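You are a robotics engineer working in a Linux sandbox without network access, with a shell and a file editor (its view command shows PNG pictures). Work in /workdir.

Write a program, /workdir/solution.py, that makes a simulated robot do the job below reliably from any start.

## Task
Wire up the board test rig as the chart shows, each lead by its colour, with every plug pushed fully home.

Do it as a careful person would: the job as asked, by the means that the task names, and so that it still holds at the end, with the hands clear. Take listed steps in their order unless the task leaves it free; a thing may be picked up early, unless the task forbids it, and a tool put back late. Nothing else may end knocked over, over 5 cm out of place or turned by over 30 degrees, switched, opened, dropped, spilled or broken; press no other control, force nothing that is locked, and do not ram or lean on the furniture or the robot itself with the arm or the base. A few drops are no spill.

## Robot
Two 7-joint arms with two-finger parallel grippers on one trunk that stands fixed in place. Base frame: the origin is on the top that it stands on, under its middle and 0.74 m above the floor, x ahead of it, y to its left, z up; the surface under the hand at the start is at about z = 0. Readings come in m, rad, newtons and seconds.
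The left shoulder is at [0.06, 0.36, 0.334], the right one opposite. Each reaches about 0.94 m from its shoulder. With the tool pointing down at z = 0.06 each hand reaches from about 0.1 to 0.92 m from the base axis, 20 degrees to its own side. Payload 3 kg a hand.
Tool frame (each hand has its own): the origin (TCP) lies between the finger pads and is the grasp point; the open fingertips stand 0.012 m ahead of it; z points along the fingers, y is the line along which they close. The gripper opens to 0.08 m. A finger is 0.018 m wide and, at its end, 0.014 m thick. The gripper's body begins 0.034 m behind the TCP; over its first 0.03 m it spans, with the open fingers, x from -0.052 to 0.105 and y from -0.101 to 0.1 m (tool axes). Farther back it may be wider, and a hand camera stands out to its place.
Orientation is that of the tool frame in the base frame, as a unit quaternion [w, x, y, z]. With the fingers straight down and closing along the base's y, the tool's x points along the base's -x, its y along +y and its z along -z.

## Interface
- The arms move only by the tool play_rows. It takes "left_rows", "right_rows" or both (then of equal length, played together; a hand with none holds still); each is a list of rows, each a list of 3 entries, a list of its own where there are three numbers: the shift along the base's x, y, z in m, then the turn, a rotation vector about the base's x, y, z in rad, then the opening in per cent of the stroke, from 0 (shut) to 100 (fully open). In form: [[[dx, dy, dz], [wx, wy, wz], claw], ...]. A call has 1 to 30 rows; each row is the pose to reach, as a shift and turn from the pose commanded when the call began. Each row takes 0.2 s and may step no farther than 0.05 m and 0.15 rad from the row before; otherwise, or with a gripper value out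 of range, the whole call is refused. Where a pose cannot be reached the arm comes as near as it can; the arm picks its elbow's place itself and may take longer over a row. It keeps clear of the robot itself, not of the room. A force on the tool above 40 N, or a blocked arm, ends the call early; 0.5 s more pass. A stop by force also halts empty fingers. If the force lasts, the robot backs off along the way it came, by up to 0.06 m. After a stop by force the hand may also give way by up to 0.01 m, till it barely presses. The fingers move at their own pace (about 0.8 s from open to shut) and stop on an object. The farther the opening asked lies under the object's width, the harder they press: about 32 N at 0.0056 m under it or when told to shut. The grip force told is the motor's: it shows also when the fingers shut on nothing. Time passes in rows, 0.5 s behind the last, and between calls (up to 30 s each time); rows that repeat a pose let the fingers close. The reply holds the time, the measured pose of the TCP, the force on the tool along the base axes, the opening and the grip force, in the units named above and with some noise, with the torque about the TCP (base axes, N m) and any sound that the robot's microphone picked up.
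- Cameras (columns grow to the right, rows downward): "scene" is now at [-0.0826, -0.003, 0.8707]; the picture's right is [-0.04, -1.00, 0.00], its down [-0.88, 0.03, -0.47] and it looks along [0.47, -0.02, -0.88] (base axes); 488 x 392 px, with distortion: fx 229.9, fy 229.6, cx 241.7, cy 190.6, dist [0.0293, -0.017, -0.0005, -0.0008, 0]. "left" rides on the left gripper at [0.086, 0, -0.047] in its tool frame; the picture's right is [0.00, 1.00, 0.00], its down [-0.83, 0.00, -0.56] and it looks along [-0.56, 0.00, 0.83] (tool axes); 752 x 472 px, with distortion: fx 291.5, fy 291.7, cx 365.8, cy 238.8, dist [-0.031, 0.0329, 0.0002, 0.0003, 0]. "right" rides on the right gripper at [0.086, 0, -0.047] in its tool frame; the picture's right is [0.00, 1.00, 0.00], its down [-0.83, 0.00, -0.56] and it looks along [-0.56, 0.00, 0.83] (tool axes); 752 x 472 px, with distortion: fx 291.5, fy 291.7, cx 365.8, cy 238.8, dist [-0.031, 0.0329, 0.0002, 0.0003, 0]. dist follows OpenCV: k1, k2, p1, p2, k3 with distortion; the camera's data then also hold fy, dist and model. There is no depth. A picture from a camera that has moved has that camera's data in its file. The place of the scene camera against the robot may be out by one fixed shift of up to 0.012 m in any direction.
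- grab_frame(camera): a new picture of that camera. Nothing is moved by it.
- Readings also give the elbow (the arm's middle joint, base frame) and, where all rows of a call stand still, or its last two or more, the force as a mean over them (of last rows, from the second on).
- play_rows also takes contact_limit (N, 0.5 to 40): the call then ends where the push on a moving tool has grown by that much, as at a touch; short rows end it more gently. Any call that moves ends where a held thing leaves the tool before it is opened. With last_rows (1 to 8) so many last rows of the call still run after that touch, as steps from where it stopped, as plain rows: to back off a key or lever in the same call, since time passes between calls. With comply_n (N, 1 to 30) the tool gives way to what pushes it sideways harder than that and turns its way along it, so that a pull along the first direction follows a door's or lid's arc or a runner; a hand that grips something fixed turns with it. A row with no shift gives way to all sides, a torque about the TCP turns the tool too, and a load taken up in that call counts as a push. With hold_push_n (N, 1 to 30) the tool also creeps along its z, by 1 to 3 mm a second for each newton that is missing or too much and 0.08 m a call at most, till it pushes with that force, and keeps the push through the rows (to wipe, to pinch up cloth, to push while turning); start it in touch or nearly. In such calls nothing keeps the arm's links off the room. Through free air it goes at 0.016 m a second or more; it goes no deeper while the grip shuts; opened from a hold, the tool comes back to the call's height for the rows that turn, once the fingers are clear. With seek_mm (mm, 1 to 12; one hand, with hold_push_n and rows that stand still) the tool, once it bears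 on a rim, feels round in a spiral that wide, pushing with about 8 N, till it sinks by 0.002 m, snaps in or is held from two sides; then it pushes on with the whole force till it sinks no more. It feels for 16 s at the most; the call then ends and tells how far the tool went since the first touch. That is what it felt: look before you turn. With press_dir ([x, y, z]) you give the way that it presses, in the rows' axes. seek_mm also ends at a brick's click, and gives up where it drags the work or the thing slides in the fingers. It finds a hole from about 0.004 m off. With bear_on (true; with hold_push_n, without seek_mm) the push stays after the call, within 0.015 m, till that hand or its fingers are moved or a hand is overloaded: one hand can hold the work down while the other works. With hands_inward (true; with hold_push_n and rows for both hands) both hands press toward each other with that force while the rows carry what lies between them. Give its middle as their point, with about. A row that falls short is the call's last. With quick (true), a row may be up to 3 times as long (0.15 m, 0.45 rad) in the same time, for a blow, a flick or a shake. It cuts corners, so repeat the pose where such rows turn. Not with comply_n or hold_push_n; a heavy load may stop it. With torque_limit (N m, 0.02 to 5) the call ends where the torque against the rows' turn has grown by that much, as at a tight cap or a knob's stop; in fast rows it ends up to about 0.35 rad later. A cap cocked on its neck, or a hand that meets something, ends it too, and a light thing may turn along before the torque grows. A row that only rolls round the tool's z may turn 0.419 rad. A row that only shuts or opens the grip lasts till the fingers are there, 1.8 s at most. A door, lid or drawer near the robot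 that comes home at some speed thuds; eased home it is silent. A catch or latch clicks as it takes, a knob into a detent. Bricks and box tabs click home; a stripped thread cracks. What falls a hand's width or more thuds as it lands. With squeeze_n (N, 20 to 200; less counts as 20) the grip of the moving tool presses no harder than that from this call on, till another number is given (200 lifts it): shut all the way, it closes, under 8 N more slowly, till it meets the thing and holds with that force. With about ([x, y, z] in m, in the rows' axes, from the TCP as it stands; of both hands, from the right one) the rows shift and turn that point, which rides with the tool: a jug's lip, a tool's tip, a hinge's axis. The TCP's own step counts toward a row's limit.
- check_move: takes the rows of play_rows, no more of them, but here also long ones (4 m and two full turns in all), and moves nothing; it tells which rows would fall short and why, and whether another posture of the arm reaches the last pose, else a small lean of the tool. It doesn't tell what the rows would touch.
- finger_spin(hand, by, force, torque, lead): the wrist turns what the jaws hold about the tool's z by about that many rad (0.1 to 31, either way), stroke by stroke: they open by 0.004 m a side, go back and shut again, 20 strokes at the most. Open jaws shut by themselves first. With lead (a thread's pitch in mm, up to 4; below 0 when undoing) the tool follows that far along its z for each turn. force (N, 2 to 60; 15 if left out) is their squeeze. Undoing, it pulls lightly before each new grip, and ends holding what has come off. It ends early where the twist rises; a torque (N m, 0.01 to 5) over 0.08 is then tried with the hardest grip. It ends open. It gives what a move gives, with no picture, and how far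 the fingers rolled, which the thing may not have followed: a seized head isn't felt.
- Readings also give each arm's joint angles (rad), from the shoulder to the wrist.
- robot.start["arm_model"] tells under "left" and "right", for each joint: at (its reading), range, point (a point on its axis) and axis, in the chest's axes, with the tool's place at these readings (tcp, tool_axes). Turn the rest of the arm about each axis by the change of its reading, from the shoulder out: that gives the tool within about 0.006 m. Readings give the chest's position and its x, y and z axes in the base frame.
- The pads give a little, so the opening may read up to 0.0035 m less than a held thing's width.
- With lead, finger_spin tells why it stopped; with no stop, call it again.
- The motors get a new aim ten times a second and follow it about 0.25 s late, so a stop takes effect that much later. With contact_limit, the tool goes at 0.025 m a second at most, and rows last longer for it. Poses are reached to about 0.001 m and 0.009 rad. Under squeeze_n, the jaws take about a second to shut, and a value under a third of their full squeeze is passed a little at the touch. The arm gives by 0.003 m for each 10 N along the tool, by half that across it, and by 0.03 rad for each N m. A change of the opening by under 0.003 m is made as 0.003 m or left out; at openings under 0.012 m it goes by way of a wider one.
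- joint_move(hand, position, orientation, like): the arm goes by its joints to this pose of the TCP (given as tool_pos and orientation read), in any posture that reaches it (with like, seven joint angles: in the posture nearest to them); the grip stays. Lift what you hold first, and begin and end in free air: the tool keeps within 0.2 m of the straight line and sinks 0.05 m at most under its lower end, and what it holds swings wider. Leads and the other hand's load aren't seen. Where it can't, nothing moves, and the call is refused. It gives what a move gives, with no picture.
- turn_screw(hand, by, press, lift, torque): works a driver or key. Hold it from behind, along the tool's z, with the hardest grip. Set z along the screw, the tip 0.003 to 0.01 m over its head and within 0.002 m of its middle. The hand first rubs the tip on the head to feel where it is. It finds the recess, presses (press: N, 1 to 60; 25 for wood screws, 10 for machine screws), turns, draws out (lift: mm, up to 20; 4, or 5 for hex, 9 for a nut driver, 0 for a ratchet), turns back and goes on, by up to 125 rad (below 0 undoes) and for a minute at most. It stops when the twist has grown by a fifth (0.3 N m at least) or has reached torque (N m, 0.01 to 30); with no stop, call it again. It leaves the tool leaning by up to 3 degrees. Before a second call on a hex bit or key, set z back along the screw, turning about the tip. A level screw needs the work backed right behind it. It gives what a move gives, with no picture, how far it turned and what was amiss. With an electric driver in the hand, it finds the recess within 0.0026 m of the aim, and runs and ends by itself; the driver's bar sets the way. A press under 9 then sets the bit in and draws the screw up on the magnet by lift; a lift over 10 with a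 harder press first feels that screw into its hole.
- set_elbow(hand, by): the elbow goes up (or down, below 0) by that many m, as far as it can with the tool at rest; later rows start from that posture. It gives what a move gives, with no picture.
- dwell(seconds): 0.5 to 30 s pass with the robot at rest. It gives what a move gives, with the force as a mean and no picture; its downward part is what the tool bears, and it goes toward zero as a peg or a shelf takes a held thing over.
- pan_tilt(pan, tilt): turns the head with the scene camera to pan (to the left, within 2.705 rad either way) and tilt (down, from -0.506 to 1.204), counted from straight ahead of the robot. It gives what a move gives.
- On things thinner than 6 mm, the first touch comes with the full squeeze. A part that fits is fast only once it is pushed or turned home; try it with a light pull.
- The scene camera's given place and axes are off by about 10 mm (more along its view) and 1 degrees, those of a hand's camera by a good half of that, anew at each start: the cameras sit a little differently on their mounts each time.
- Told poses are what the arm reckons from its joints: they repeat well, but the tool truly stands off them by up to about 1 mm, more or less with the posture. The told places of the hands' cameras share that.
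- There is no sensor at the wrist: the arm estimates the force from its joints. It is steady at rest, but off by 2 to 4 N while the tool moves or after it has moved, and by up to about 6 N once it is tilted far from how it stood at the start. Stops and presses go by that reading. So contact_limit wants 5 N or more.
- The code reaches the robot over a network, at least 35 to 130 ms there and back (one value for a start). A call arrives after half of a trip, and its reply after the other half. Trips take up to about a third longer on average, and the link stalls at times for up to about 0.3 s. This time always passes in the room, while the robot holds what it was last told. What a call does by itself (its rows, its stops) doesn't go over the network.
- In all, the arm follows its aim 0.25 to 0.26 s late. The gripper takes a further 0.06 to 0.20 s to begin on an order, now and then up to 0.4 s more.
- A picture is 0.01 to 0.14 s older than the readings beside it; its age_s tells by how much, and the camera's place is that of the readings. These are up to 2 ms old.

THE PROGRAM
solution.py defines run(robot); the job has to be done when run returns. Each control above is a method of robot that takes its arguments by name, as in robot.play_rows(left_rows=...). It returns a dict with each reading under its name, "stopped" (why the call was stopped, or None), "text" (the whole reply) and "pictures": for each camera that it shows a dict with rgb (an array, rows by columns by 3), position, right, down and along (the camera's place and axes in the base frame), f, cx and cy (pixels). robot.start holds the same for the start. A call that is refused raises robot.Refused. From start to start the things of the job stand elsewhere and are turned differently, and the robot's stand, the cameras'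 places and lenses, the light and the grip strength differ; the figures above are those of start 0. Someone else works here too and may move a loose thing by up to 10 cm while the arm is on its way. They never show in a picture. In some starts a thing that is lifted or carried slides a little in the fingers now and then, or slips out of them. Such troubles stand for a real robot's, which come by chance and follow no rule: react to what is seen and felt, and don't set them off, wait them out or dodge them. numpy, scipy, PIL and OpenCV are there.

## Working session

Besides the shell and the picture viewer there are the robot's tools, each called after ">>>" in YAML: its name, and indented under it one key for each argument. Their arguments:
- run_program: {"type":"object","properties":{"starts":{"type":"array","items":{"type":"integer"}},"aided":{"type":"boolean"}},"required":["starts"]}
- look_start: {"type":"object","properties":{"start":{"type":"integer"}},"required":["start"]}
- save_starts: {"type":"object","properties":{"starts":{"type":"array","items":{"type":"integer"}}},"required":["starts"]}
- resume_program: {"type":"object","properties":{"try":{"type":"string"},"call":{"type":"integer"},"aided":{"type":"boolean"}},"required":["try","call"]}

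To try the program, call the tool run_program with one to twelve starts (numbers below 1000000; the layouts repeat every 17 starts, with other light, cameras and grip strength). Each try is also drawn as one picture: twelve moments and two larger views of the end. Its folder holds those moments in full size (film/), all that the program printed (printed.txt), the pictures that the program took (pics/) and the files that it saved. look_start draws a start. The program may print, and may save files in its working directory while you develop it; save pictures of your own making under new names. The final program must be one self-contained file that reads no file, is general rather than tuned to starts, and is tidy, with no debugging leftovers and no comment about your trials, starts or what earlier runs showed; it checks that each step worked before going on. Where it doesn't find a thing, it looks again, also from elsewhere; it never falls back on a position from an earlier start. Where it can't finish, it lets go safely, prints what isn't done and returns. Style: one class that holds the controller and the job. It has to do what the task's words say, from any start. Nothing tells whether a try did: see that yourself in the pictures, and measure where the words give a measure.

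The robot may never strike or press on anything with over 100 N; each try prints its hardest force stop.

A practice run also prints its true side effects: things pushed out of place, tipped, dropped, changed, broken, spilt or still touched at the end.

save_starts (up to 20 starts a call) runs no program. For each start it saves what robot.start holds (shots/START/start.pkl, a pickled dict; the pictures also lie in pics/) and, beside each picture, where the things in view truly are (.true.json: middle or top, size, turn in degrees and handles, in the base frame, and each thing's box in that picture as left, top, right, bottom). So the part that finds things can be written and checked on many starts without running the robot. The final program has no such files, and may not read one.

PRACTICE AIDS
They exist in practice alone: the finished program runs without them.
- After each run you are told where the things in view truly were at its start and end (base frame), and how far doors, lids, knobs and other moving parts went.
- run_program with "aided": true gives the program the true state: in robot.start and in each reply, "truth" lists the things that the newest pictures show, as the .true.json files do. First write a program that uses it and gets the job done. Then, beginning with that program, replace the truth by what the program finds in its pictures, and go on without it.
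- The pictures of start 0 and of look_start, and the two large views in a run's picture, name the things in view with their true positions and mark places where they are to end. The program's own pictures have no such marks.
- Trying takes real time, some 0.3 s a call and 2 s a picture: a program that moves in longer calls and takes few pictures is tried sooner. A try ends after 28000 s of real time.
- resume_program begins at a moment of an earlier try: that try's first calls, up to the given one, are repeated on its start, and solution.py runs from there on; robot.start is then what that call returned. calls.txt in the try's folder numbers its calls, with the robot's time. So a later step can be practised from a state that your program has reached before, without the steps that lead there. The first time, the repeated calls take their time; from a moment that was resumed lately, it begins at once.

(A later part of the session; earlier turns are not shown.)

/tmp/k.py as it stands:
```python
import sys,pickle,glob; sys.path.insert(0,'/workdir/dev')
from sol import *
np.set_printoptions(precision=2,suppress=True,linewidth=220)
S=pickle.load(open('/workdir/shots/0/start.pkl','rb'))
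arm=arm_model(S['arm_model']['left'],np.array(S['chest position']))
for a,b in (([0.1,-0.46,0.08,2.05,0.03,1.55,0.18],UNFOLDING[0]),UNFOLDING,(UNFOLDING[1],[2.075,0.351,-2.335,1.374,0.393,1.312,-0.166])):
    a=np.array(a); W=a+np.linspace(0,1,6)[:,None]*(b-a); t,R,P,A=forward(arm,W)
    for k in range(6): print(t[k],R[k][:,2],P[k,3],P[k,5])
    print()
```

```bash
cd /workdir && for s in 208 157 14; do echo == $s; sed 's/  */ /g' runs/049_start$s/notes.txt | cut -c1-150; done
```

```text
== 208
 #1 play_ l t4 [-56.1 0. 235.4] -> [460.2 388.9 519.8] F [ 0.4 0.4 -1.2] g0.0 q 
 #2 joint l t6 -> [572.5 333.2 780.8] F [-0.2 -0.3 -0.8] g0.0 q [-0. -0. 0.1 1. 0. 1.7 0. ] 
 #3 joint l t10 -> [577.3 309.3 795.4] F [ 1. -0.3 -1.7] g0.0 q [ 2. 0.2 -2.1 1.1 0.3 1.6 -0.1] 
 #4 play_ r t14 [-77. 0. 192.8] -> [ 460.2 -157.4 520.5] F [ 0.8 1. -2. ] g0.0 q 
 #5 joint r t16 -> [ 572.2 -333.5 781.4] F [ 0.5 0.9 -1.4] g0.0 q [ 0.2 -0. -0.1 1. -0. 1.7 0. ] 
 #6 joint r t20 -> [ 576.6 -309.5 795.1] F [ 0.2 0.9 -0.8] g0.0 q [ 2. 0.2 -2.1 1.1 0.3 1.6 -0.1] 
 #7 joint l t21 -> [599.8 330.1 779.7] F [-0.6 -1.7 -0.7] g0.0 q [ 2.1 0.3 -2.3 1.4 0.4 1.3 -0.2] 
 #8 joint r t23 -> [ 599.7 -329.5 780.4] F [-0.6 0.8 -1.1] g0.0 q [ 2.1 0.4 -2.3 1.4 0.4 1.3 -0.2] 
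 #9 PIC
== 157
 #1 play_ l t4 [-83. 0. 234.4] -> [459.8 395.7 520.1] F [ 1.3 -0.9 -1.6] g0.0 q 
 #2 joint l t6 -> [573. 332.8 780.9] F [-2. -1.6 0.1] g0.0 q [ 0. -0. 0. 1. 0. 1.7 0. ] 
 #3 joint l t10 -> [577.2 308.6 794.9] F [ 0.9 -1. -1.5] g0.0 q [ 2. 0.2 -2.1 1.1 0.2 1.6 -0.1] 
 #4 play_ r t14 [-84.3 0. 232.7] -> [ 460. -129.5 519.9] F [ 0.1 -1. 1.1] g0.0 q 
 #5 joint r t16 -> [ 572.9 -333.4 781.3] F [-0.7 0.4 -0.4] g0.0 q [ 0.1 -0. -0. 1. -0. 1.7 0. ] 
 #6 joint r t20 -> [ 576.6 -309.1 795.5] F [-1.9 1.9 -1.8] g0.0 q [ 2. 0.2 -2.1 1.1 0.3 1.6 -0.1] 
 #7 joint l t22 -> [599.8 330.4 780.5] F [ 0.4 -0.7 -0.3] g0.0 q [ 2.1 0.4 -2.3 1.4 0.4 1.3 -0.2] 
 #8 joint r t23 -> [ 599.7 -329.8 780.5] F [ 0. 3.5 -1. ] g0.0 q [ 2.1 0.4 -2.3 1.4 0.4 1.3 -0.2] 
 #9 PIC
== 14
 #1 play_ l t3 [-102.6 0. 189.3] -> [460. 118.4 520. ] F [ 0.9 0.9 -0.1] g0.0 q 
 #2 joint l t5 -> [572.5 333.8 781.3] F [ 1.2 -0.3 0.7] g0.0 q [ 0.1 -0. -0. 1. -0. 1.7 0. ] 
 #3 joint l t10 -> [577.3 309.4 794.8] F [ 0.8 -1.2 0.1] g0.0 q [ 2. 0.2 -2.1 1.1 0.3 1.6 -0.1] 
 #4 play_ r t13 [-21.9 0. 218.9] -> [ 459.9 -442.4 520.1] F [-0.2 -1.2 -0.3] g0.0 q 
 #5 joint r t15 -> [ 572.5 -333.1 780.7] F [-0.2 -1.5 -2. ] g0.0 q [-0.1 -0.1 0.2 1.1 0. 1.7 0. ] 
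 #6 joint r t19 -> [ 577.2 -309. 795.2] F [ 1.1 -1. -2. ] g0.0 q [ 2. 0.2 -2.1 1.1 0.3 1.6 -0.1] 
 #7 joint l t20 -> [599.8 330.1 780.3] F [ 1.2 -0.8 1. ] g0.0 q [ 2.1 0.4 -2.3 1.4 0.4 1.3 -0.2] 
 #8 joint r t22 -> [ 599.5 -329.8 780.5] F [ 0.9 -0.8 -2.3] g0.0 q [ 2.1 0.4 -2.3 1.4 0.4 1.3 -0.2] 
 #9 PIC
```

```bash
cd /workdir && sed -i 's/^UNFOLDING = .*/UNFOLDING = np.array([[0.0, -0.08, 0.05, 1.0, 0.0, 1.9, 0.0], [2.1, 0.14, -2.2, 1.0, 0.2, 1.85, -0.1]])/' src/a_head.py && sh dev/mk.sh && python3 /tmp/k.py && rm -rf dev/src_v14 && cp -r src dev/src_v14
```

```text
[0.46 0.28 0.52] [ 0.    0.01 -1.  ] [-0.01  0.36  0.65] [0.37 0.29 0.73]
[0.49 0.28 0.58] [ 0.06 -0.01 -1.  ] [0.02 0.36 0.66] [0.38 0.3  0.78]
[0.5  0.29 0.64] [ 0.13 -0.01 -0.99] [0.04 0.36 0.66] [0.39 0.31 0.83]
[0.52 0.31 0.69] [ 0.19 -0.02 -0.98] [0.07 0.35 0.66] [0.39 0.32 0.88]
[0.52 0.32 0.74] [ 0.25 -0.02 -0.97] [0.09 0.35 0.66] [0.38 0.33 0.92]
[0.52 0.34 0.79] [ 0.32 -0.01 -0.95] [0.12 0.36 0.66] [0.37 0.34 0.95]

[0.52 0.34 0.79] [ 0.32 -0.01 -0.95] [0.12 0.36 0.66] [0.37 0.34 0.95]
[0.54 0.35 0.76] [ 0.28 -0.06 -0.96] [0.13 0.36 0.65] [0.4  0.36 0.94]
[0.56 0.34 0.75] [ 0.25 -0.07 -0.97] [0.14 0.36 0.65] [0.42 0.36 0.93]
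[0.57 0.33 0.74] [ 0.25 -0.06 -0.97] [0.15 0.35 0.65] [0.43 0.35 0.92]
[0.56 0.32 0.76] [ 0.29 -0.04 -0.96] [0.14 0.34 0.65] [0.41 0.33 0.93]
[0.53 0.31 0.79] [ 0.36 -0.05 -0.93] [0.12 0.33 0.65] [0.38 0.32 0.95]

[0.53 0.31 0.79] [ 0.36 -0.05 -0.93] [0.12 0.33 0.65] [0.38 0.32 0.95]
[0.55 0.31 0.79] [ 0.42 -0.05 -0.91] [0.11 0.32 0.65] [0.38 0.32 0.94]
[0.57 0.31 0.78] [ 0.47 -0.04 -0.88] [0.11 0.31 0.65] [0.39 0.31 0.92]
[0.58 0.31 0.78] [ 0.53 -0.03 -0.85] [0.1  0.3  0.65] [0.39 0.31 0.91]
[0.59 0.32 0.78] [ 0.59 -0.02 -0.81] [0.09 0.29 0.65] [0.4  0.31 0.9 ]
[0.6  0.33 0.78] [ 0.64 -0.   -0.77] [0.09 0.28 0.65] [0.4  0.32 0.88]
```

>>> run_program:
  starts: [276,261,262,264,266,268,269,270,271,272,274,277]

```text
start 276: the program ran to its end; ended at 1868 s after 927 calls; force stops 3, the hardest at 42 N; side effects: none; picture: runs/050_start276/film.png
truly, at the start (base frame, m): black rig lead middle [0.249, 0.271, 0.003]; black test plug middle [0.357, 0.323, 0.006], turned -74.0 degrees; black test plug middle [0.368, 0.283, 0.006], turned -74.0 degrees; red rig lead middle [0.161, 0.125, 0.003]; red test plug middle [0.277, 0.158, 0.006], turned -84.0 degrees; red test plug middle [0.281, 0.116, 0.006], turned -84.0 degrees; green rig lead middle [0.245, 0.064, 0.003]; green test plug middle [0.357, 0.105, 0.006], turned -80.0 degrees; green test plug middle [0.364, 0.063, 0.006], turned -80.0 degrees; yellow rig lead middle [0.255, -0.012, 0.002]; yellow test plug middle [0.37, -0.006, 0.006], turned -87.0 degrees; yellow test plug middle [0.372, -0.048, 0.006], turned -87.0 degrees; white rig lead middle [0.18, -0.08, 0.002]; white test plug middle [0.293, -0.049, 0.005], turned -85.0 degrees; white test plug middle [0.297, -0.091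, 0.005], turned -85.0 degrees; blue rig lead middle [0.286, -0.261, 0.003]
truly, at the end (base frame, m): black rig lead middle [0.307, 0.182, 0.033]; black test plug middle [0.408, 0.068, 0.04], turned -90.0 degrees; black test plug middle [0.408, 0.289, 0.04], turned 93.0 degrees; red rig lead middle [0.306, 0.298, 0.02]; red test plug middle [0.408, 0.233, 0.04], turned -90.0 degrees; red test plug middle [0.408, 0.361, 0.04], turned -90.0 degrees; green rig lead middle [0.307, -0.068, 0.021]; green test plug middle [0.408, -0.135, 0.04], turned -90.0 degrees; green test plug middle [0.408, -0.004, 0.04], turned -90.0 degrees; yellow rig lead middle [0.294, 0.136, 0.018]; yellow test plug middle [0.408, 0.161, 0.04], turned -90.0 degrees; yellow test plug middle [0.408, 0.104, 0.04], turned -90.0 degrees; white rig lead middle [0.299, -0.122, 0.02]; white test plug middle [0.405, -0.041, 0.04], turned -87.0 degrees; white test plug middle [0.405, -0.207, 0.04], turned -91.0 degrees; blue rig lead middle [0.308, -0.045, 0.026]
plugged 12 t 1867.8 calls 927

start 261: the program ran to its end; ended at 4141 s after 2109 calls; force stops 1, the hardest at 40 N; side effects: none; picture: runs/050_start261/film.png
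truly, at the start (base frame, m): black rig lead middle [0.25, 0.238, 0.003]; black test plug middle [0.346, 0.309, 0.006], turned -62.0 degrees; red rig lead middle [0.24, 0.177, 0.004]; red test plug middle [0.36, 0.179, 0.006], turned -98.0 degrees; red test plug middle [0.354, 0.138, 0.006], turned -99.0 degrees; green rig lead middle [0.26, 0.057, 0.003]; green test plug middle [0.372, 0.097, 0.006], turned -80.0 degrees; green test plug middle [0.379, 0.055, 0.006], turned -80.0 degrees; yellow rig lead middle [0.281, -0.091, 0.004]; yellow test plug middle [0.393, -0.044, 0.006], turned -81.0 degrees; yellow test plug middle [0.401, -0.085, 0.006], turned -77.0 degrees; white rig lead middle [0.27, -0.099, 0.004]; white test plug middle [0.379, -0.144, 0.005], turned -126.0 degrees; white test plug middle [0.355, -0.179, 0.005], turned -119.0 degrees; blue rig lead middle [0.312, -0.27, 0.003]; blue test plug middle [0.429, -0.246, 0.006], turned -89.0 degrees
truly, at the end (base frame, m): black rig lead middle [0.358, 0.132, 0.028]; black test plug middle [0.458, 0.239, 0.04], turned 90.0 degrees; red rig lead middle [0.355, 0.246, 0.021]; red test plug middle [0.458, 0.183, 0.04], turned -90.0 degrees; red test plug middle [0.458, 0.311, 0.04], turned -90.0 degrees; green rig lead middle [0.356, -0.121, 0.021]; yellow rig lead middle [0.347, 0.088, 0.026]; yellow test plug middle [0.458, 0.111, 0.04], turned 90.0 degrees; yellow test plug middle [0.458, 0.054, 0.04], turned 90.0 degrees; white rig lead middle [0.313, -0.326, 0.007]; white test plug middle [0.379, -0.231, 0.008], turned 86.0 degrees; white test plug middle [0.431, -0.34, 0.008], turned 140.0 degrees; blue rig lead middle [0.355, -0.106, 0.031]
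plugged 10 t 4141.2 calls 2109

start 262: the program ran to its end; ended at 1518 s after 775 calls; force stops 0; side effects: none; picture: runs/050_start262/film.png
truly, at the start (base frame, m): black rig lead middle [0.26, 0.248, 0.003]; black test plug middle [0.362, 0.311, 0.006], turned -68.0 degrees; black test plug middle [0.377, 0.272, 0.006], turned -68.0 degrees; red rig lead middle [0.325, 0.109, 0.003]; red test plug middle [0.429, 0.163, 0.006], turned -74.0 degrees; red test plug middle [0.445, 0.129, 0.006], turned -76.0 degrees; green rig lead middle [0.236, 0.075, 0.003]; green test plug middle [0.353, 0.052, 0.006], turned -112.0 degrees; green test plug middle [0.34, 0.013, 0.006], turned -110.0 degrees; yellow rig lead middle [0.281, -0.106, 0.003]; yellow test plug middle [0.38, -0.037, 0.006], turned -63.0 degrees; yellow test plug middle [0.396, -0.076, 0.006], turned -70.0 degrees; white rig lead middle [0.25, -0.171, 0.003]; white test plug middle [0.355, -0.141, 0.005], turned -85.0 degrees; white test plug middle [0.374, -0.175, 0.005], turned -85.0 degrees; blue rig lead middle [0.294, -0.288, 0.003]
truly, at the end (base frame, m): black rig lead middle [0.385, 0.129, 0.03]; black test plug middle [0.458, 0.239, 0.04], turned -90.0 degrees; black test plug middle [0.458, 0.018, 0.04], turned -130.0 degrees; red rig lead middle [0.346, 0.258, 0.026]; red test plug middle [0.458, 0.183, 0.04], turned 90.0 degrees; red test plug middle [0.458, 0.311, 0.04], turned 90.0 degrees; green rig lead middle [0.355, -0.12, 0.021]; green test plug middle [0.458, -0.185, 0.04], turned -90.0 degrees; green test plug middle [0.456, -0.054, 0.04], turned -89.0 degrees; yellow rig lead middle [0.345, 0.073, 0.022]; yellow test plug middle [0.458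, 0.111, 0.04], turned -90.0 degrees; yellow test plug middle [0.458, 0.054, 0.04], turned -90.0 degrees; white rig lead middle [0.349, -0.174, 0.019]; white test plug middle [0.455, -0.09, 0.04], turned -90.0 degrees; white test plug middle [0.455, -0.257, 0.04], turned -90.0 degrees; blue rig lead middle [0.357, -0.079, 0.028]
plugged 12 t 1518.3 calls 775

start 264: the program ran to its end; ended at 1947 s after 1023 calls; force stops 2, the hardest at 41 N; side effects: none; picture: runs/050_start264/film.png
truly, at the start (base frame, m): black rig lead middle [0.303, 0.312, 0.005]; black test plug middle [0.404, 0.378, 0.006], turned -72.0 degrees; black test plug middle [0.421, 0.334, 0.006], turned -65.0 degrees; red rig lead middle [0.326, 0.29, 0.003]; red test plug middle [0.444, 0.262, 0.006], turned -113.0 degrees; red test plug middle [0.426, 0.224, 0.006], turned -111.0 degrees; green rig lead middle [0.24, 0.143, 0.003]; green test plug middle [0.352, 0.186, 0.006], turned -79.0 degrees; green test plug middle [0.36, 0.144, 0.006], turned -79.0 degrees; yellow rig lead middle [0.243, 0.013, 0.004]; yellow test plug middle [0.34, 0.086, 0.006], turned -61.0 degrees; yellow test plug middle [0.346, 0.064, 0.006], turned -55.0 degrees; white rig lead middle [0.261, -0.019, 0.003]; white test plug middle [0.38, -0.008, 0.005], turned -95.0 degrees; white test plug middle [0.371, -0.049, 0.005], turned -91.0 degrees; blue rig lead middle [0.309, -0.126, 0.003]
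truly, at the end (base frame, m): black rig lead middle [0.383, 0.23, 0.024]; black test plug middle [0.458, 0.339, 0.04], turned -90.0 degrees; red rig lead middle [0.371, 0.315, 0.021]; red test plug middle [0.458, 0.283, 0.04], turned -90.0 degrees; red test plug middle [0.458, 0.411, 0.04], turned -90.0 degrees; green rig lead middle [0.363, -0.034, 0.02]; yellow rig lead middle [0.351, 0.181, 0.014]; yellow test plug middle [0.458, 0.154, 0.04], turned -90.0 degrees; yellow test plug middle [0.458, 0.211, 0.04], turned -90.0 degrees; white rig lead middle [0.362, -0.068, 0.022]; white test plug middle [0.455, -0.157, 0.04], turned -91.0 degrees; white test plug middle [0.455, 0.01, 0.04], turned -90.0 degrees; blue rig lead middle [0.362, 0.028, 0.027]
plugged 12 t 1946.8 calls 1023

start 266: the program ran to its end; ended at 1210 s after 610 calls; force stops 0; side effects: none; picture: runs/050_start266/film.png
truly, at the start (base frame, m): black rig lead middle [0.255, 0.273, 0.003]; black test plug middle [0.367, 0.316, 0.006], turned -79.0 degrees; black test plug middle [0.375, 0.274, 0.006], turned -79.0 degrees; red rig lead middle [0.267, 0.149, 0.003]; red test plug middle [0.377, 0.199, 0.006], turned -75.0 degrees; red test plug middle [0.387, 0.159, 0.006], turned -75.0 degrees; green rig lead middle [0.287, 0.015, 0.003]; green test plug middle [0.393, 0.071, 0.006], turned -72.0 degrees; green test plug middle [0.406, 0.031, 0.006], turned -72.0 degrees; yellow rig lead middle [0.312, -0.099, 0.005]; yellow test plug middle [0.411, -0.031, 0.006], turned -68.0 degrees; yellow test plug middle [0.428, -0.069, 0.006], turned -68.0 degrees; white rig lead middle [0.312, -0.145, 0.003]; white test plug middle [0.427, -0.176, 0.005], turned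 -113.0 degrees; white test plug middle [0.405, -0.212, 0.005], turned -111.0 degrees; blue rig lead middle [0.254, -0.263, 0.003]
truly, at the end (base frame, m): black rig lead middle [0.384, 0.127, 0.03]; black test plug middle [0.458, 0.239, 0.04], turned -90.0 degrees; black test plug middle [0.458, 0.018, 0.04], turned 105.0 degrees; red rig lead middle [0.355, 0.248, 0.021]; red test plug middle [0.458, 0.183, 0.04], turned -90.0 degrees; red test plug middle [0.458, 0.311, 0.04], turned -90.0 degrees; green rig lead middle [0.356, -0.12, 0.022]; green test plug middle [0.458, -0.185, 0.04], turned -90.0 degrees; green test plug middle [0.458, -0.054, 0.04], turned -90.0 degrees; yellow rig lead middle [0.351, 0.078, 0.024]; yellow test plug middle [0.458, 0.111, 0.04], turned -90.0 degrees; yellow test plug middle [0.458, 0.054, 0.04], turned 144.0 degrees; white rig lead middle [0.35, -0.17, 0.025]; white test plug middle [0.455, -0.09, 0.04], turned -89.0 degrees; white test plug middle [0.455, -0.257, 0.04], turned -90.0 degrees; blue rig lead middle [0.354, -0.086, 0.024]
plugged 12 t 1209.6 calls 610

start 268: the program ran to its end; ended at 1044 s after 527 calls; force stops 0; side effects: none; picture: runs/050_start268/film.png
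truly, at the start (base frame, m): black rig lead middle [0.257, 0.333, 0.003]; black test plug middle [0.375, 0.313, 0.006], turned -110.0 degrees; black test plug middle [0.36, 0.273, 0.006], turned -110.0 degrees; red rig lead middle [0.247, 0.13, 0.003]; red test plug middle [0.355, 0.183, 0.006], turned -74.0 degrees; red test plug middle [0.367, 0.143, 0.006], turned -74.0 degrees; green rig lead middle [0.304, 0.063, 0.003]; green test plug middle [0.423, 0.073, 0.006], turned -95.0 degrees; green test plug middle [0.419, 0.031, 0.006], turned -95.0 degrees; yellow rig lead middle [0.249, -0.004, 0.003]; yellow test plug middle [0.366, -0.035, 0.006], turned -115.0 degrees; yellow test plug middle [0.348, -0.073, 0.006], turned -115.0 degrees; white rig lead middle [0.326, -0.114, 0.002]; white test plug middle [0.441, -0.134, 0.005], turned -110.0 degrees; white test plug middle [0.427, -0.173, 0.005], turned -110.0 degrees; blue rig lead middle [0.254, -0.33, 0.003]
truly, at the end (base frame, m): black rig lead middle [0.385, 0.128, 0.029]; black test plug middle [0.458, 0.239, 0.04], turned -90.0 degrees; red rig lead middle [0.354, 0.245, 0.021]; red test plug middle [0.458, 0.183, 0.04], turned -90.0 degrees; red test plug middle [0.458, 0.311, 0.04], turned -90.0 degrees; green rig lead middle [0.359, -0.116, 0.019]; yellow rig lead middle [0.346, 0.081, 0.021]; yellow test plug middle [0.458, 0.111, 0.04], turned -90.0 degrees; white rig lead middle [0.35, -0.163, 0.019]; white test plug middle [0.455, -0.257, 0.04], turned -90.0 degrees; blue rig lead middle [0.36, -0.091, 0.027]
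plugged 12 t 1044.4 calls 527

start 269: the program ran to its end; ended at 1330 s after 703 calls; force stops 0; side effects: none; picture: runs/050_start269/film.png
truly, at the start (base frame, m): black rig lead middle [0.176, 0.088, 0.003]; black test plug middle [0.262, 0.172, 0.006], turned -57.0 degrees; black test plug middle [0.286, 0.137, 0.006], turned -56.0 degrees; red rig lead middle [0.265, 0.017, 0.004]; red test plug middle [0.37, 0.074, 0.006], turned -75.0 degrees; red test plug middle [0.385, 0.035, 0.006], turned -70.0 degrees; green rig lead middle [0.199, 0.016, 0.005]; green test plug middle [0.311, -0.027, 0.006], turned -121.0 degrees; green test plug middle [0.289, -0.062, 0.006], turned -126.0 degrees; yellow rig lead middle [0.248, -0.075, 0.003]; yellow test plug middle [0.362, -0.112, 0.006], turned -118.0 degrees; yellow test plug middle [0.343, -0.149, 0.006], turned -119.0 degrees; white rig lead middle [0.216, -0.19, 0.002]; white test plug middle [0.333, -0.203, 0.005], turned -106.0 degrees; white test plug middle [0.321, -0.243, 0.005], turned -106.0 degrees; blue rig lead middle [0.247, -0.311, 0.003]
truly, at the end (base frame, m): black rig lead middle [0.346, 0.02, 0.032]; black test plug middle [0.408, -0.082, 0.04], turned 90.0 degrees; black test plug middle [0.408, 0.139, 0.04], turned 91.0 degrees; red rig lead middle [0.297, 0.153, 0.024]; red test plug middle [0.408, 0.083, 0.04], turned -90.0 degrees; red test plug middle [0.408, 0.211, 0.04], turned 90.0 degrees; green rig lead middle [0.318, -0.244, 0.029]; green test plug middle [0.408, -0.154, 0.04], turned -90.0 degrees; green test plug middle [0.408, -0.285, 0.04], turned 90.0 degrees; yellow rig lead middle [0.296, -0.023, 0.021]; yellow test plug middle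 [0.408, -0.046, 0.04], turned -90.0 degrees; yellow test plug middle [0.408, 0.011, 0.04], turned -90.0 degrees; white rig lead middle [0.299, -0.274, 0.018]; white test plug middle [0.405, -0.191, 0.04], turned -88.0 degrees; white test plug middle [0.405, -0.357, 0.04], turned -90.0 degrees; blue rig lead middle [0.31, -0.176, 0.026]
plugged 12 t 1329.8 calls 703

start 270: the program ran to its end; ended at 1396 s after 706 calls; force stops 1, the hardest at 40 N; side effects: none; picture: runs/050_start270/film.png
truly, at the start (base frame, m): black rig lead middle [0.288, 0.26, 0.003]; black test plug middle [0.408, 0.268, 0.006], turned -96.0 degrees; black test plug middle [0.403, 0.226, 0.006], turned -96.0 degrees; red rig lead middle [0.188, 0.113, 0.003]; red test plug middle [0.309, 0.143, 0.006], turned -87.0 degrees; red test plug middle [0.304, 0.094, 0.006], turned -85.0 degrees; green rig lead middle [0.316, 0.106, 0.003]; green test plug middle [0.424, 0.159, 0.006], turned -74.0 degrees; green test plug middle [0.435, 0.118, 0.006], turned -75.0 degrees; yellow rig lead middle [0.255, -0.071, 0.003]; yellow test plug middle [0.364, -0.021, 0.006], turned -76.0 degrees; yellow test plug middle [0.375, -0.061, 0.006], turned -76.0 degrees; white rig lead middle [0.327, -0.109, 0.003]; white test plug middle [0.441, -0.142, 0.005], turned -116.0 degrees; white test plug middle [0.421, -0.179, 0.005], turned -116.0 degrees; blue rig lead middle [0.266, -0.331, 0.003]
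truly, at the end (base frame, m): black rig lead middle [0.386, 0.128, 0.027]; black test plug middle [0.458, 0.239, 0.04], turned -90.0 degrees; black test plug middle [0.458, 0.018, 0.04], turned 132.0 degrees; red rig lead middle [0.346, 0.243, 0.018]; red test plug middle [0.458, 0.311, 0.04], turned -90.0 degrees; red test plug middle [0.458, 0.183, 0.04], turned -90.0 degrees; green rig lead middle [0.365, -0.114, 0.023]; green test plug middle [0.458, -0.054, 0.04], turned -90.0 degrees; green test plug middle [0.458, -0.185, 0.04], turned -90.0 degrees; yellow rig lead middle [0.354, 0.103, 0.015]; yellow test plug middle [0.458, 0.111, 0.04], turned -90.0 degrees; white rig lead middle [0.351, -0.163, 0.017]; white test plug middle [0.455, -0.09, 0.04], turned -90.0 degrees; white test plug middle [0.455, -0.257, 0.04], turned -90.0 degrees; blue rig lead middle [0.357, -0.081, 0.031]; blue test plug middle [0.458, -0.149, 0.04], turned -90.0 degrees
plugged 12 t 1396.3 calls 706

start 271: the program ran to its end; ended at 1455 s after 734 calls; force stops 0; side effects: none; picture: runs/050_start271/film.png
truly, at the start (base frame, m): black rig lead middle [0.24, 0.087, 0.003]; black test plug middle [0.322, 0.173, 0.006], turned -54.0 degrees; black test plug middle [0.347, 0.14, 0.006], turned -54.0 degrees; red rig lead middle [0.268, 0.0, 0.003]; red test plug middle [0.361, 0.076, 0.006], turned -61.0 degrees; red test plug middle [0.382, 0.04, 0.006], turned -61.0 degrees; green rig lead middle [0.257, -0.081, 0.003]; green test plug middle [0.354, -0.011, 0.006], turned -64.0 degrees; green test plug middle [0.372, -0.049, 0.006], turned -64.0 degrees; yellow rig lead middle [0.321, -0.162, 0.003]; yellow test plug middle [0.431, -0.114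, 0.006], turned -76.0 degrees; yellow test plug middle [0.441, -0.155, 0.006], turned -76.0 degrees; white rig lead middle [0.263, -0.238, 0.002]; white test plug middle [0.38, -0.247, 0.005], turned -104.0 degrees; white test plug middle [0.369, -0.287, 0.005], turned -104.0 degrees; blue rig lead middle [0.321, -0.332, 0.003]
truly, at the end (base frame, m): black rig lead middle [0.372, 0.029, 0.027]; black test plug middle [0.458, -0.082, 0.04], turned -90.0 degrees; black test plug middle [0.458, 0.139, 0.04], turned -90.0 degrees; red rig lead middle [0.354, 0.146, 0.02]; red test plug middle [0.458, 0.083, 0.04], turned -90.0 degrees; red test plug middle [0.458, 0.211, 0.04], turned -90.0 degrees; green rig lead middle [0.347, -0.215, 0.018]; green test plug middle [0.458, -0.154, 0.04], turned -90.0 degrees; green test plug middle [0.458, -0.285, 0.04], turned -90.0 degrees; yellow rig lead middle [0.344, -0.026, 0.017]; yellow test plug middle [0.458, 0.011, 0.04], turned -90.0 degrees; yellow test plug middle [0.458, -0.046, 0.04], turned -90.0 degrees; white rig lead middle [0.349, -0.273, 0.02]; white test plug middle [0.455, -0.19, 0.04], turned -90.0 degrees; white test plug middle [0.455, -0.357, 0.04], turned -90.0 degrees; blue rig lead middle [0.358, -0.182, 0.027]
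plugged 12 t 1454.6 calls 734

start 272: the program ran to its end; ended at 1241 s after 627 calls; force stops 0; side effects: none; picture: runs/050_start272/film.png
truly, at the start (base frame, m): black rig lead middle [0.313, 0.361, 0.003]; black test plug middle [0.429, 0.333, 0.006], turned -114.0 degrees; black test plug middle [0.412, 0.295, 0.006], turned -114.0 degrees; red rig lead middle [0.297, 0.137, 0.003]; red test plug middle [0.388, 0.215, 0.006], turned -59.0 degrees; red test plug middle [0.409, 0.179, 0.006], turned -59.0 degrees; green rig lead middle [0.249, -0.031, 0.003]; green test plug middle [0.336, 0.053, 0.006], turned -58.0 degrees; green test plug middle [0.356, 0.018, 0.006], turned -55.0 degrees; yellow rig lead middle [0.249, -0.067, 0.003]; yellow test plug middle [0.37, -0.033, 0.006], turned -76.0 degrees; yellow test plug middle [0.363, -0.068, 0.006], turned -82.0 degrees; white rig lead middle [0.317, -0.169, 0.002]; white test plug middle [0.423, -0.118, 0.005], turned -75.0 degrees; white test plug middle [0.434, -0.158, 0.005], turned -75.0 degrees; blue rig lead middle [0.246, -0.308, 0.003]
truly, at the end (base frame, m): black rig lead middle [0.385, 0.128, 0.029]; black test plug middle [0.458, 0.239, 0.04], turned -90.0 degrees; red rig lead middle [0.345, 0.246, 0.02]; red test plug middle [0.458, 0.311, 0.04], turned -90.0 degrees; red test plug middle [0.458, 0.183, 0.04], turned -90.0 degrees; green rig lead middle [0.362, -0.131, 0.023]; yellow rig lead middle [0.344, 0.073, 0.018]; yellow test plug middle [0.458, 0.111, 0.04], turned -89.0 degrees; yellow test plug middle [0.458, 0.054, 0.04], turned -90.0 degrees; white rig lead middle [0.349, -0.172, 0.018]; white test plug middle [0.455, -0.091, 0.04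], turned -87.0 degrees; white test plug middle [0.455, -0.257, 0.04], turned -90.0 degrees; blue rig lead middle [0.358, -0.078, 0.027]
plugged 12 t 1240.6 calls 627

start 274: the program ran to its end; ended at 1535 s after 801 calls; force stops 1, the hardest at 40 N; side effects: none; picture: runs/050_start274/film.png
truly, at the start (base frame, m): black rig lead middle [0.189, 0.102, 0.003]; black test plug middle [0.308, 0.117, 0.006], turned -93.0 degrees; black test plug middle [0.306, 0.075, 0.006], turned -93.0 degrees; red rig lead middle [0.291, 0.093, 0.004]; red test plug middle [0.4, 0.141, 0.006], turned -76.0 degrees; red test plug middle [0.41, 0.101, 0.006], turned -76.0 degrees; green rig lead middle [0.31, -0.023, 0.003]; green test plug middle [0.405, 0.05, 0.006], turned -63.0 degrees; green test plug middle [0.425, 0.012, 0.006], turned -63.0 degrees; yellow rig lead middle [0.282, -0.11, 0.003]; yellow test plug middle [0.402, -0.108, 0.006], turned -99.0 degrees; yellow test plug middle [0.396, -0.15, 0.006], turned -99.0 degrees; white rig lead middle [0.285, -0.209, 0.002]; white test plug middle [0.402, -0.218, 0.005], turned -105.0 degrees; white test plug middle [0.391, -0.259, 0.005], turned -105.0 degrees; blue rig lead middle [0.294, -0.385, 0.003]
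truly, at the end (base frame, m): black rig lead middle [0.375, 0.078, 0.021]; black test plug middle [0.458, -0.032, 0.04], turned -90.0 degrees; black test plug middle [0.458, 0.189, 0.04], turned -90.0 degrees; red rig lead middle [0.361, 0.194, 0.02]; red test plug middle [0.458, 0.133, 0.04], turned -90.0 degrees; red test plug middle [0.458, 0.261, 0.04], turned -90.0 degrees; green rig lead middle [0.361, -0.177, 0.026]; green test plug middle [0.458, -0.104, 0.04], turned -90.0 degrees; green test plug middle [0.458, -0.235, 0.04], turned -90.0 degrees; yellow rig lead middle [0.348, 0.038, 0.019]; yellow test plug middle [0.458, 0.004, 0.04], turned -90.0 degrees; yellow test plug middle [0.458, 0.061, 0.04], turned -90.0 degrees; white rig lead middle [0.35, -0.22, 0.018]; white test plug middle [0.455, -0.14, 0.04], turned -90.0 degrees; white test plug middle [0.455, -0.307, 0.04], turned -90.0 degrees; blue rig lead middle [0.359, -0.121, 0.03]
plugged 12 t 1535.3 calls 801

start 277: the program ran to its end; ended at 1177 s after 598 calls; force stops 0; side effects: none; picture: runs/050_start277/film.png
truly, at the start (base frame, m): black rig lead middle [0.28, 0.311, 0.003]; black test plug middle [0.395, 0.278, 0.006], turned -116.0 degrees; red rig lead middle [0.218, 0.153, 0.003]; green rig lead middle [0.305, 0.1, 0.002]; green test plug middle [0.414, 0.155, 0.006], turned -82.0 degrees; green test plug middle [0.42, 0.113, 0.006], turned -82.0 degrees; yellow rig lead middle [0.317, -0.01, 0.003]; yellow test plug middle [0.412, 0.065, 0.006], turned -62.0 degrees; yellow test plug middle [0.431, 0.028, 0.006], turned -62.0 degrees; white rig lead middle [0.309, -0.129, 0.002]; white test plug middle [0.427, -0.134, 0.005], turned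 -102.0 degrees; white test plug middle [0.418, -0.175, 0.005], turned -102.0 degrees; blue rig lead middle [0.264, -0.314, 0.003]; blue test plug middle [0.383, -0.304, 0.006], turned -75.0 degrees
truly, at the end (base frame, m): black rig lead middle [0.358, 0.132, 0.03]; black test plug middle [0.458, 0.239, 0.04], turned 90.0 degrees; red rig lead middle [0.355, 0.246, 0.021]; red test plug middle [0.458, 0.183, 0.04], turned -90.0 degrees; red test plug middle [0.458, 0.311, 0.04], turned -90.0 degrees; green rig lead middle [0.36, -0.127, 0.025]; yellow rig lead middle [0.342, 0.085, 0.02]; yellow test plug middle [0.458, 0.111, 0.04], turned -90.0 degrees; white rig lead middle [0.35, -0.174, 0.019]; white test plug middle [0.455, -0.09, 0.04], turned -89.0 degrees; white test plug middle [0.455, -0.257, 0.04], turned -90.0 degrees; blue rig lead middle [0.359, -0.073, 0.029]
plugged 12 t 1176.5 calls 598
```

```bash
cd /workdir; for r in runs/050_*; do echo "== $(basename $r)"; grep PRINT $r/notes.txt | cut -c7-110 | sort | uniq -c; grep -B2 "STOP.*\(above\|40\)" $r/notes.txt | grep -v "grown\|contact" | sed 's/  */ /g' | cut -c1-200 | head -12;  echo $(awk '/^> inspect/{f=1} f' $r/notes.txt | grep -o "out -\?[0-9.]*" | awk '{print $2}' | tr '\n' ' '); done
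```

```text
== 050_start261
      1 Not done: the white lead is not in the socket flash unit USB.
      1 Not done: the white lead is not in the socket jig USB.
      6 Trouble with the white lead: its plug cannot be brought home
      2 Trouble: something lies under the hand
      1 Trouble: stopped (right hand): the force on the tool passed its limit at 40 N (the readings are from aft
      1 Trouble: the pin does not enter the socket
      1 Trouble: the plug does not come to its end stop
      1 Trouble: the plug does not snap home
      3 Trouble: the plug is no longer where it was seen
     43 Trouble: the plug is not between the fingers
      1 Trouble: the plug was not home in jig USB
PRINT Trouble with the white lead: its plug cannot be brought home
> inspect ()
 #1930 joint r t3808 -> [ 640. -194.7 277.4] F [-4.5 -2.3 4. ] g17.6 q [ 0.4 0.1 -0. 2.2 1.9 0.1 -2. ] STOP stopped (right hand): the force on the tool passed its limit at 40 N (the readings are from 
0.1 -0.6 0.1 0.4 -1.1 -0.5 -1.0 -0.5 0.2 -1.3 -0.4 -0.9 1.5 1.5 0.5 0.5 0.5 0.5 -0.5 0.1 0.4 -1.0 -0.2 -1.2 -0.4 0.1 -1.4 -0.5 -0.8 0.6 0.6 0.6 0.6 -0.1 0.1 -0.9 -0.3 -1.4 -0.4 0.1 -1.2 -0.5 -0.8 -0.3 0.0 -1.0 -0.2 -1.3 -1.0 0.2 -1.0 -0.4 -0.8
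== 050_start262
-0.0 -0.9 -0.2 0.0 2.0 -0.7 -1.1 -1.0 -0.1 -0.3 1.2 1.6
== 050_start264
      2 Trouble: the plug does not come to its end stop
      2 Trouble: the plug does not snap home
      1 Trouble: the plug was not home in flash unit USB, jig USB
 #775 play_ l t1518 [1.5 0.9 0. ] -> [449.4 10.1 47.8] F [-28.7 3.2 20.5] g15.1 q 
 #776 play_ l t1519 [ 1.5 0.2 -0.5] -> [449.6 9.9 47.3] F [-31.7 2.8 22.7] g15.1 q 
 #777 play_ l t1520 [1.4 0.1 0.2] -> [450. 9.9 47.4] F [-1.2 2.2 1.4] g15.1 q STOP stopped in row 2 (left hand): the force on the tool passed its limit at 40 N (the readings are from after the stop); 
-0.6 -0.4 -0.5 0.2 -0.4 0.0 -0.6 0.7 0.1 1.1 0.9 0.9 0.8 0.8 0.1 -0.5 -0.8 0.1 -1.2 -0.7 -0.6 -1.2 0.4 -0.8 -0.8 -0.6
== 050_start266
      1 Trouble: something lies under the hand
-0.7 -1.4 -1.4 -0.4 -1.8 -1.2 -1.9 -1.4 -0.1 -0.9 0.8 0.5
== 050_start268
-0.9 -1.4 -0.3 -0.2 -1.5 -0.6 -1.5 -0.9 0.1 -0.7 -0.4 0.7
== 050_start269
-0.1 -1.0 -0.6 0.1 -1.6 -0.8 -1.7 -1.6 -0.1 -1.4 -1.5 0.4
== 050_start270
      1 Trouble: stopped in row 1 (left hand): the force on the tool passed its limit at 40 N (the readings are 
      1 Trouble: the lead has left the fingers
      1 Trouble: the way is out of the arm's reach
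= approach [392.3 6.8 16.1] e[-180. 30.1 136.1]
 #476 play_ l t969 [ 0.7 -0.3 -16.8] -> [392.7 7.2 18.6] F [ 0.9 -1.1 2.9] g44.9 q 
 #477 play_ l t971 [0. 0. 0.] -> [391.4 7.2 20.1] F [ 0.4 -0.4 3. ] g19.4 q STOP stopped in row 1 (left hand): the force on the tool passed its limit at 40 N (the readings are from after the stop); th
-0.5 -1.1 -0.5 -0.2 -1.2 -0.5 -1.0 -0.8 0.7 -0.1 -0.6 -0.9
== 050_start271
-1.6 -1.6 -1.3 0.1 -1.0 -0.3 0.4 -0.5 0.4 0.9 0.8 -1.1
== 050_start272
1.2 -0.2 0.0 0.7 -1.2 -0.7 -1.0 -0.9 0.0 -1.2 -0.7 -1.0
== 050_start274
      2 The plug is put down on the spot: the lead is caught or has left the fingers
      2 Trouble: the plug does not come to its end stop
      3 Trouble: the plug does not snap home
 #327 play_ r t655 [ 1.5 -0.5 -0.2] -> [ 449.9 -103.6 47.5] F [-29.9 0.9 22.2] g10.9 q 
 #328 play_ r t656 [1.5 0.2 0.3] -> [ 450. -103.6 47.1] F [-31.6 0.9 21.7] g10.9 q 
 #329 play_ r t658 [1.4 0.2 0.1] -> [ 451. -103.7 46.8] F [-4. -0.9 -0.4] g10.9 q STOP stopped in row 3 (right hand): the force on the tool passed its limit at 40 N (the readings are from after the st
0.2 -0.8 -1.1 0.3 -1.4 -0.9 -1.4 -1.3 0.3 -1.5 -1.2 -0.8
== 050_start276
      1 Trouble: the plug does not come to its end stop
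      2 Trouble: the plug does not snap home
      2 Trouble: the plug was not home in current meter A
      1 Trouble: the way is out of the arm's reach
 #339 play_ l t716 [ 1.5 -0.4 -0.5] -> [400.8 232.8 48.7] F [-20.3 -1. 20.9] g10.9 q 
 #340 play_ l t718 [ 1.5 -0.4 -0.1] -> [400.8 232.8 48.7] F [-23.8 -1. 21.4] g10.9 q 
 #341 play_ l t719 [ 1.5 -0.4 0. ] -> [401.4 232.7 48.4] F [-32.1 -1.9 19.7] g10.9 q STOP stopped in row 4 (left hand): the force on the tool passed its limit at 40 N (the readings are from after the 
-0.7 -0.5 -0.5 -0.5 -0.7 -0.4 -0.4 -0.4 -0.9 0.3 -0.7 0.7 -0.9 -1.0 -0.2 -0.8 0.9 0.3 0.6 0.1
== 050_start277
-0.1 -0.7 -0.9 0.1 -1.4 -0.5 -1.0 -1.1 0.3 -0.4 0.0 -0.2
```

```bash
cd /workdir && grep -n "carry_out (" runs/050_start262/notes.txt | sed 's/  */ /g' | cut -c1-170; awk '/> carry_out.*jig GND/{f=1} f&&/> push_home/{g=1} g{print; n++} n>16{exit}' runs/050_start262/notes.txt | sed 's/  */ /g' | cut -c1-200
```

```text
80:> carry_out (FETCH r <blue [ 411.8 -307. 6.5] yaw 1 c2.00> >-363 <at [-14. 0.] yaw -0.0 tilt 0.00 b0 l0 h0> land None cost -3.3)
107:> carry_out (FETCH r <blue [ 411.2 -265.8 6.6] yaw 6 c1.91> >-313 <at [-14. -0.] yaw 0.0 tilt 0.00 b0 l0 h0> land None cost -3.6)
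145:> carry_out (PLUG l <white [ 356.7 -141. 5.2] yaw 5 c1.87> >jig USB <at [-21. 0.] yaw 0.0 tilt 0.25 b0 l0 h0> land None cost -1.9)
197:> carry_out (PLUG r <white [ 375.1 -175.1 4.9] yaw 6 c1.80> >flash unit USB <at [-21. 0.] yaw -0.1 tilt 0.28 b0 l0 h0> land None cost 0.2)
258:> carry_out (FETCH l <black [360.2 310.8 5. ] yaw 21 c1.89> >417 <at [-3. 0.] yaw 0.0 tilt 0.00 b0 l0 h0> land None cost -1.7)
285:> carry_out (FETCH l <black [379.2 279.2 6.2] yaw -16 c1.67> >367 <at [-14. 0.] yaw 0.0 tilt 0.00 b1 l7 h0> land None cost -2.1)
326:> carry_out (FETCH l <red [428.1 163. 7.1] yaw 16 c1.92> >187 <at [-24. 0.] yaw 0.0 tilt 0.20 b0 l0 h0> land [381.7 237.1 0. ] cost -1.2)
396:> carry_out (PLUG r <red [379.7 185.7 8.2] yaw 38 c1.98> >current meter A <at [-21. 0.] yaw 0.0 tilt 0.28 b0 l0 h0> land None cost -2.0)
448:> carry_out (PLUG l <red [373. 260. 8.3] yaw 6 c1.59> >supply + <at [-21. 0.] yaw 0.0 tilt 0.48 b0 l0 h0> land None cost 0.3)
511:> carry_out (FETCH l <yellow [392. -59.2 5.3] yaw 25 c1.85> >26 <at [-24. 0.] yaw 0.0 tilt 0.00 b0 l4 h0> land [391. 76.1 0. ] cost -1.3)
578:> carry_out (PLUG l <green [339.8 16.5 6.6] yaw -30 c1.97> >jig GND <at [-21. 0.] yaw 0.0 tilt 0.25 b8 l58 h0> land None cost -0.7)
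629:> carry_out (FETCH l <green [389.9 120.6 7.3] yaw 43 c1.94> >121 <at [-54. -0.7] yaw 0.0 tilt 0.00 b0 l3 h0> land None cost -1.5)
662:> carry_out (PLUG r <green [336.1 141.6 6.2] yaw 46 c1.92> >voltage meter COM <at [-21. 0.] yaw 0.0 tilt 0.28 b0 l0 h0> land None cost -1.3)
725:> carry_out (FETCH r <yellow [400.7 100.3 5.5] yaw 65 c1.84> >87 <at [-24. 0.] yaw -0.6 tilt 0.20 b0 l0 h0> land [380.7 37.2 0. ] cost -1.3)
789:> carry_out (PLUG r <yellow [378.4 94.4 7. ] yaw -18 c1.95> >current meter COM <at [-21. 0.] yaw 0.0 tilt 0.28 b0 l0 h0> land None cost -3.0)
835:> carry_out (PLUG r <yellow [366.6 37.7 8.2] yaw 67 c1.91> >jig BAT+ <at [-21. 0.] yaw 0.0 tilt 0.25 b0 l0 h0> land None cost -2.9)
897:> carry_out (PLUG l <black [373.2 417.1 4.9] yaw 17 c1.91> >supply - <at [-21. 0.] yaw 0.0 tilt 0.48 b0 l0 h0> land None cost 3.2)
944:> carry_out (PLUG l <black [394.9 360.8 4.7] yaw 36 c1.87> >jig BAT- <at [-21. 0.] yaw 0.0 tilt 0.50 b0 l0 h0> land None cost -0.4)
1000:> carry_out (PLUG r <blue [ 385.7 -362.8 6.3] yaw -17 c1.92> >voltage meter V <at [-21. 0.] yaw 0.0 tilt 0.43 b0 l0 h0> land None cost 0.2)
1046:> carry_out (PLUG r <blue [ 402.7 -302.9 6.2] yaw -46 c1.90> >jig RAIL <at [-21. 0.] yaw 0.4 tilt 0.25 b0 l0 h0> land None cost -0.4)
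> push_home (_, [470.5 -54. 39.7] e[ 0. 0. -0.2], [-17.3 0. 17.1] e[-179.9 -14.3 180. ], [ -80. 1120. -10.])
 #416 play_ l t860 [8.4 0.9 0.1] -> [444.7 -53.7 52.7] F [-21.8 4.7 2.6] g10.9 q 
 #417 play_ l t861 [4.3 1. 0.8] -> [446.5 -53.8 52.3] F [-26.2 4.5 1.4] g10.9 q 
 #418 play_ l t863 [3. 1. 0.4] -> [447.5 -53.8 52.2] F [-31.9 3.7 2.2] g10.9 q 
 #419 play_ l t864 [1.3 0.7 0.7] -> [449.1 -53.3 52.3] F [-31.4 0.2 -0.5] g10.9 q snap 
> seat ([1000. -4.2 0. ], [ -80. 1120. -10.])
 #420 play_ l t866 [0. 0. 0.] -> [449. -53.4 52.3] F [-2. 1. -0.5] g20.7 q 
 #421 play_ l t867 [-12. 0.1 30. ] -> [449.5 -50.3 83.8] F [ 0.3 0.6 -1.1] g20.7 q 
 #422 play_ l t875 [ 0. 0. 166.2] -> [449.6 -50.8 250.4] F [ 0.6 -0.1 -0.2] g20.7 q [ 1.3 0.1 -0.5 2.2 -0.2 0.7 1. ] 
> locate (green)
 #423 joint l t876 -> [445.9 125.8 149.4] F [ 0.3 -0.3 1.6] g20.7 q [ 1.2 0.2 -0.7 2.3 0.4 1. 0.2] 
 #424 PIC
= look_down <green [389.9 120.6 7.3] yaw 43 c1.94> <yellow [400. 102.8 5.6] yaw 59 c1.92> <yellow [461.8 -31.1 7.6] yaw 114 c1.72>
= locate <green [389.9 120.6 7.3] yaw 43 c1.94> <yellow [400. 102.8 5.6] yaw 59 c1.92> <yellow [461.8 -31.1 7.6] yaw 114 c1.72>
= laying_pose (0.594, [301.2 120.8 14. ] e[180. 0. 180.])
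= laying_pose (0.418, [301.2 120.8 14. ] e[180. 0. 180.])
> carry_out (FETCH l <green [389.9 120.6 7.3] yaw 43 c1.94> >121 <at [-54. -0.7] yaw 0.0 tilt 0.00 b0 l3 h0> land None cost -1.5)
```

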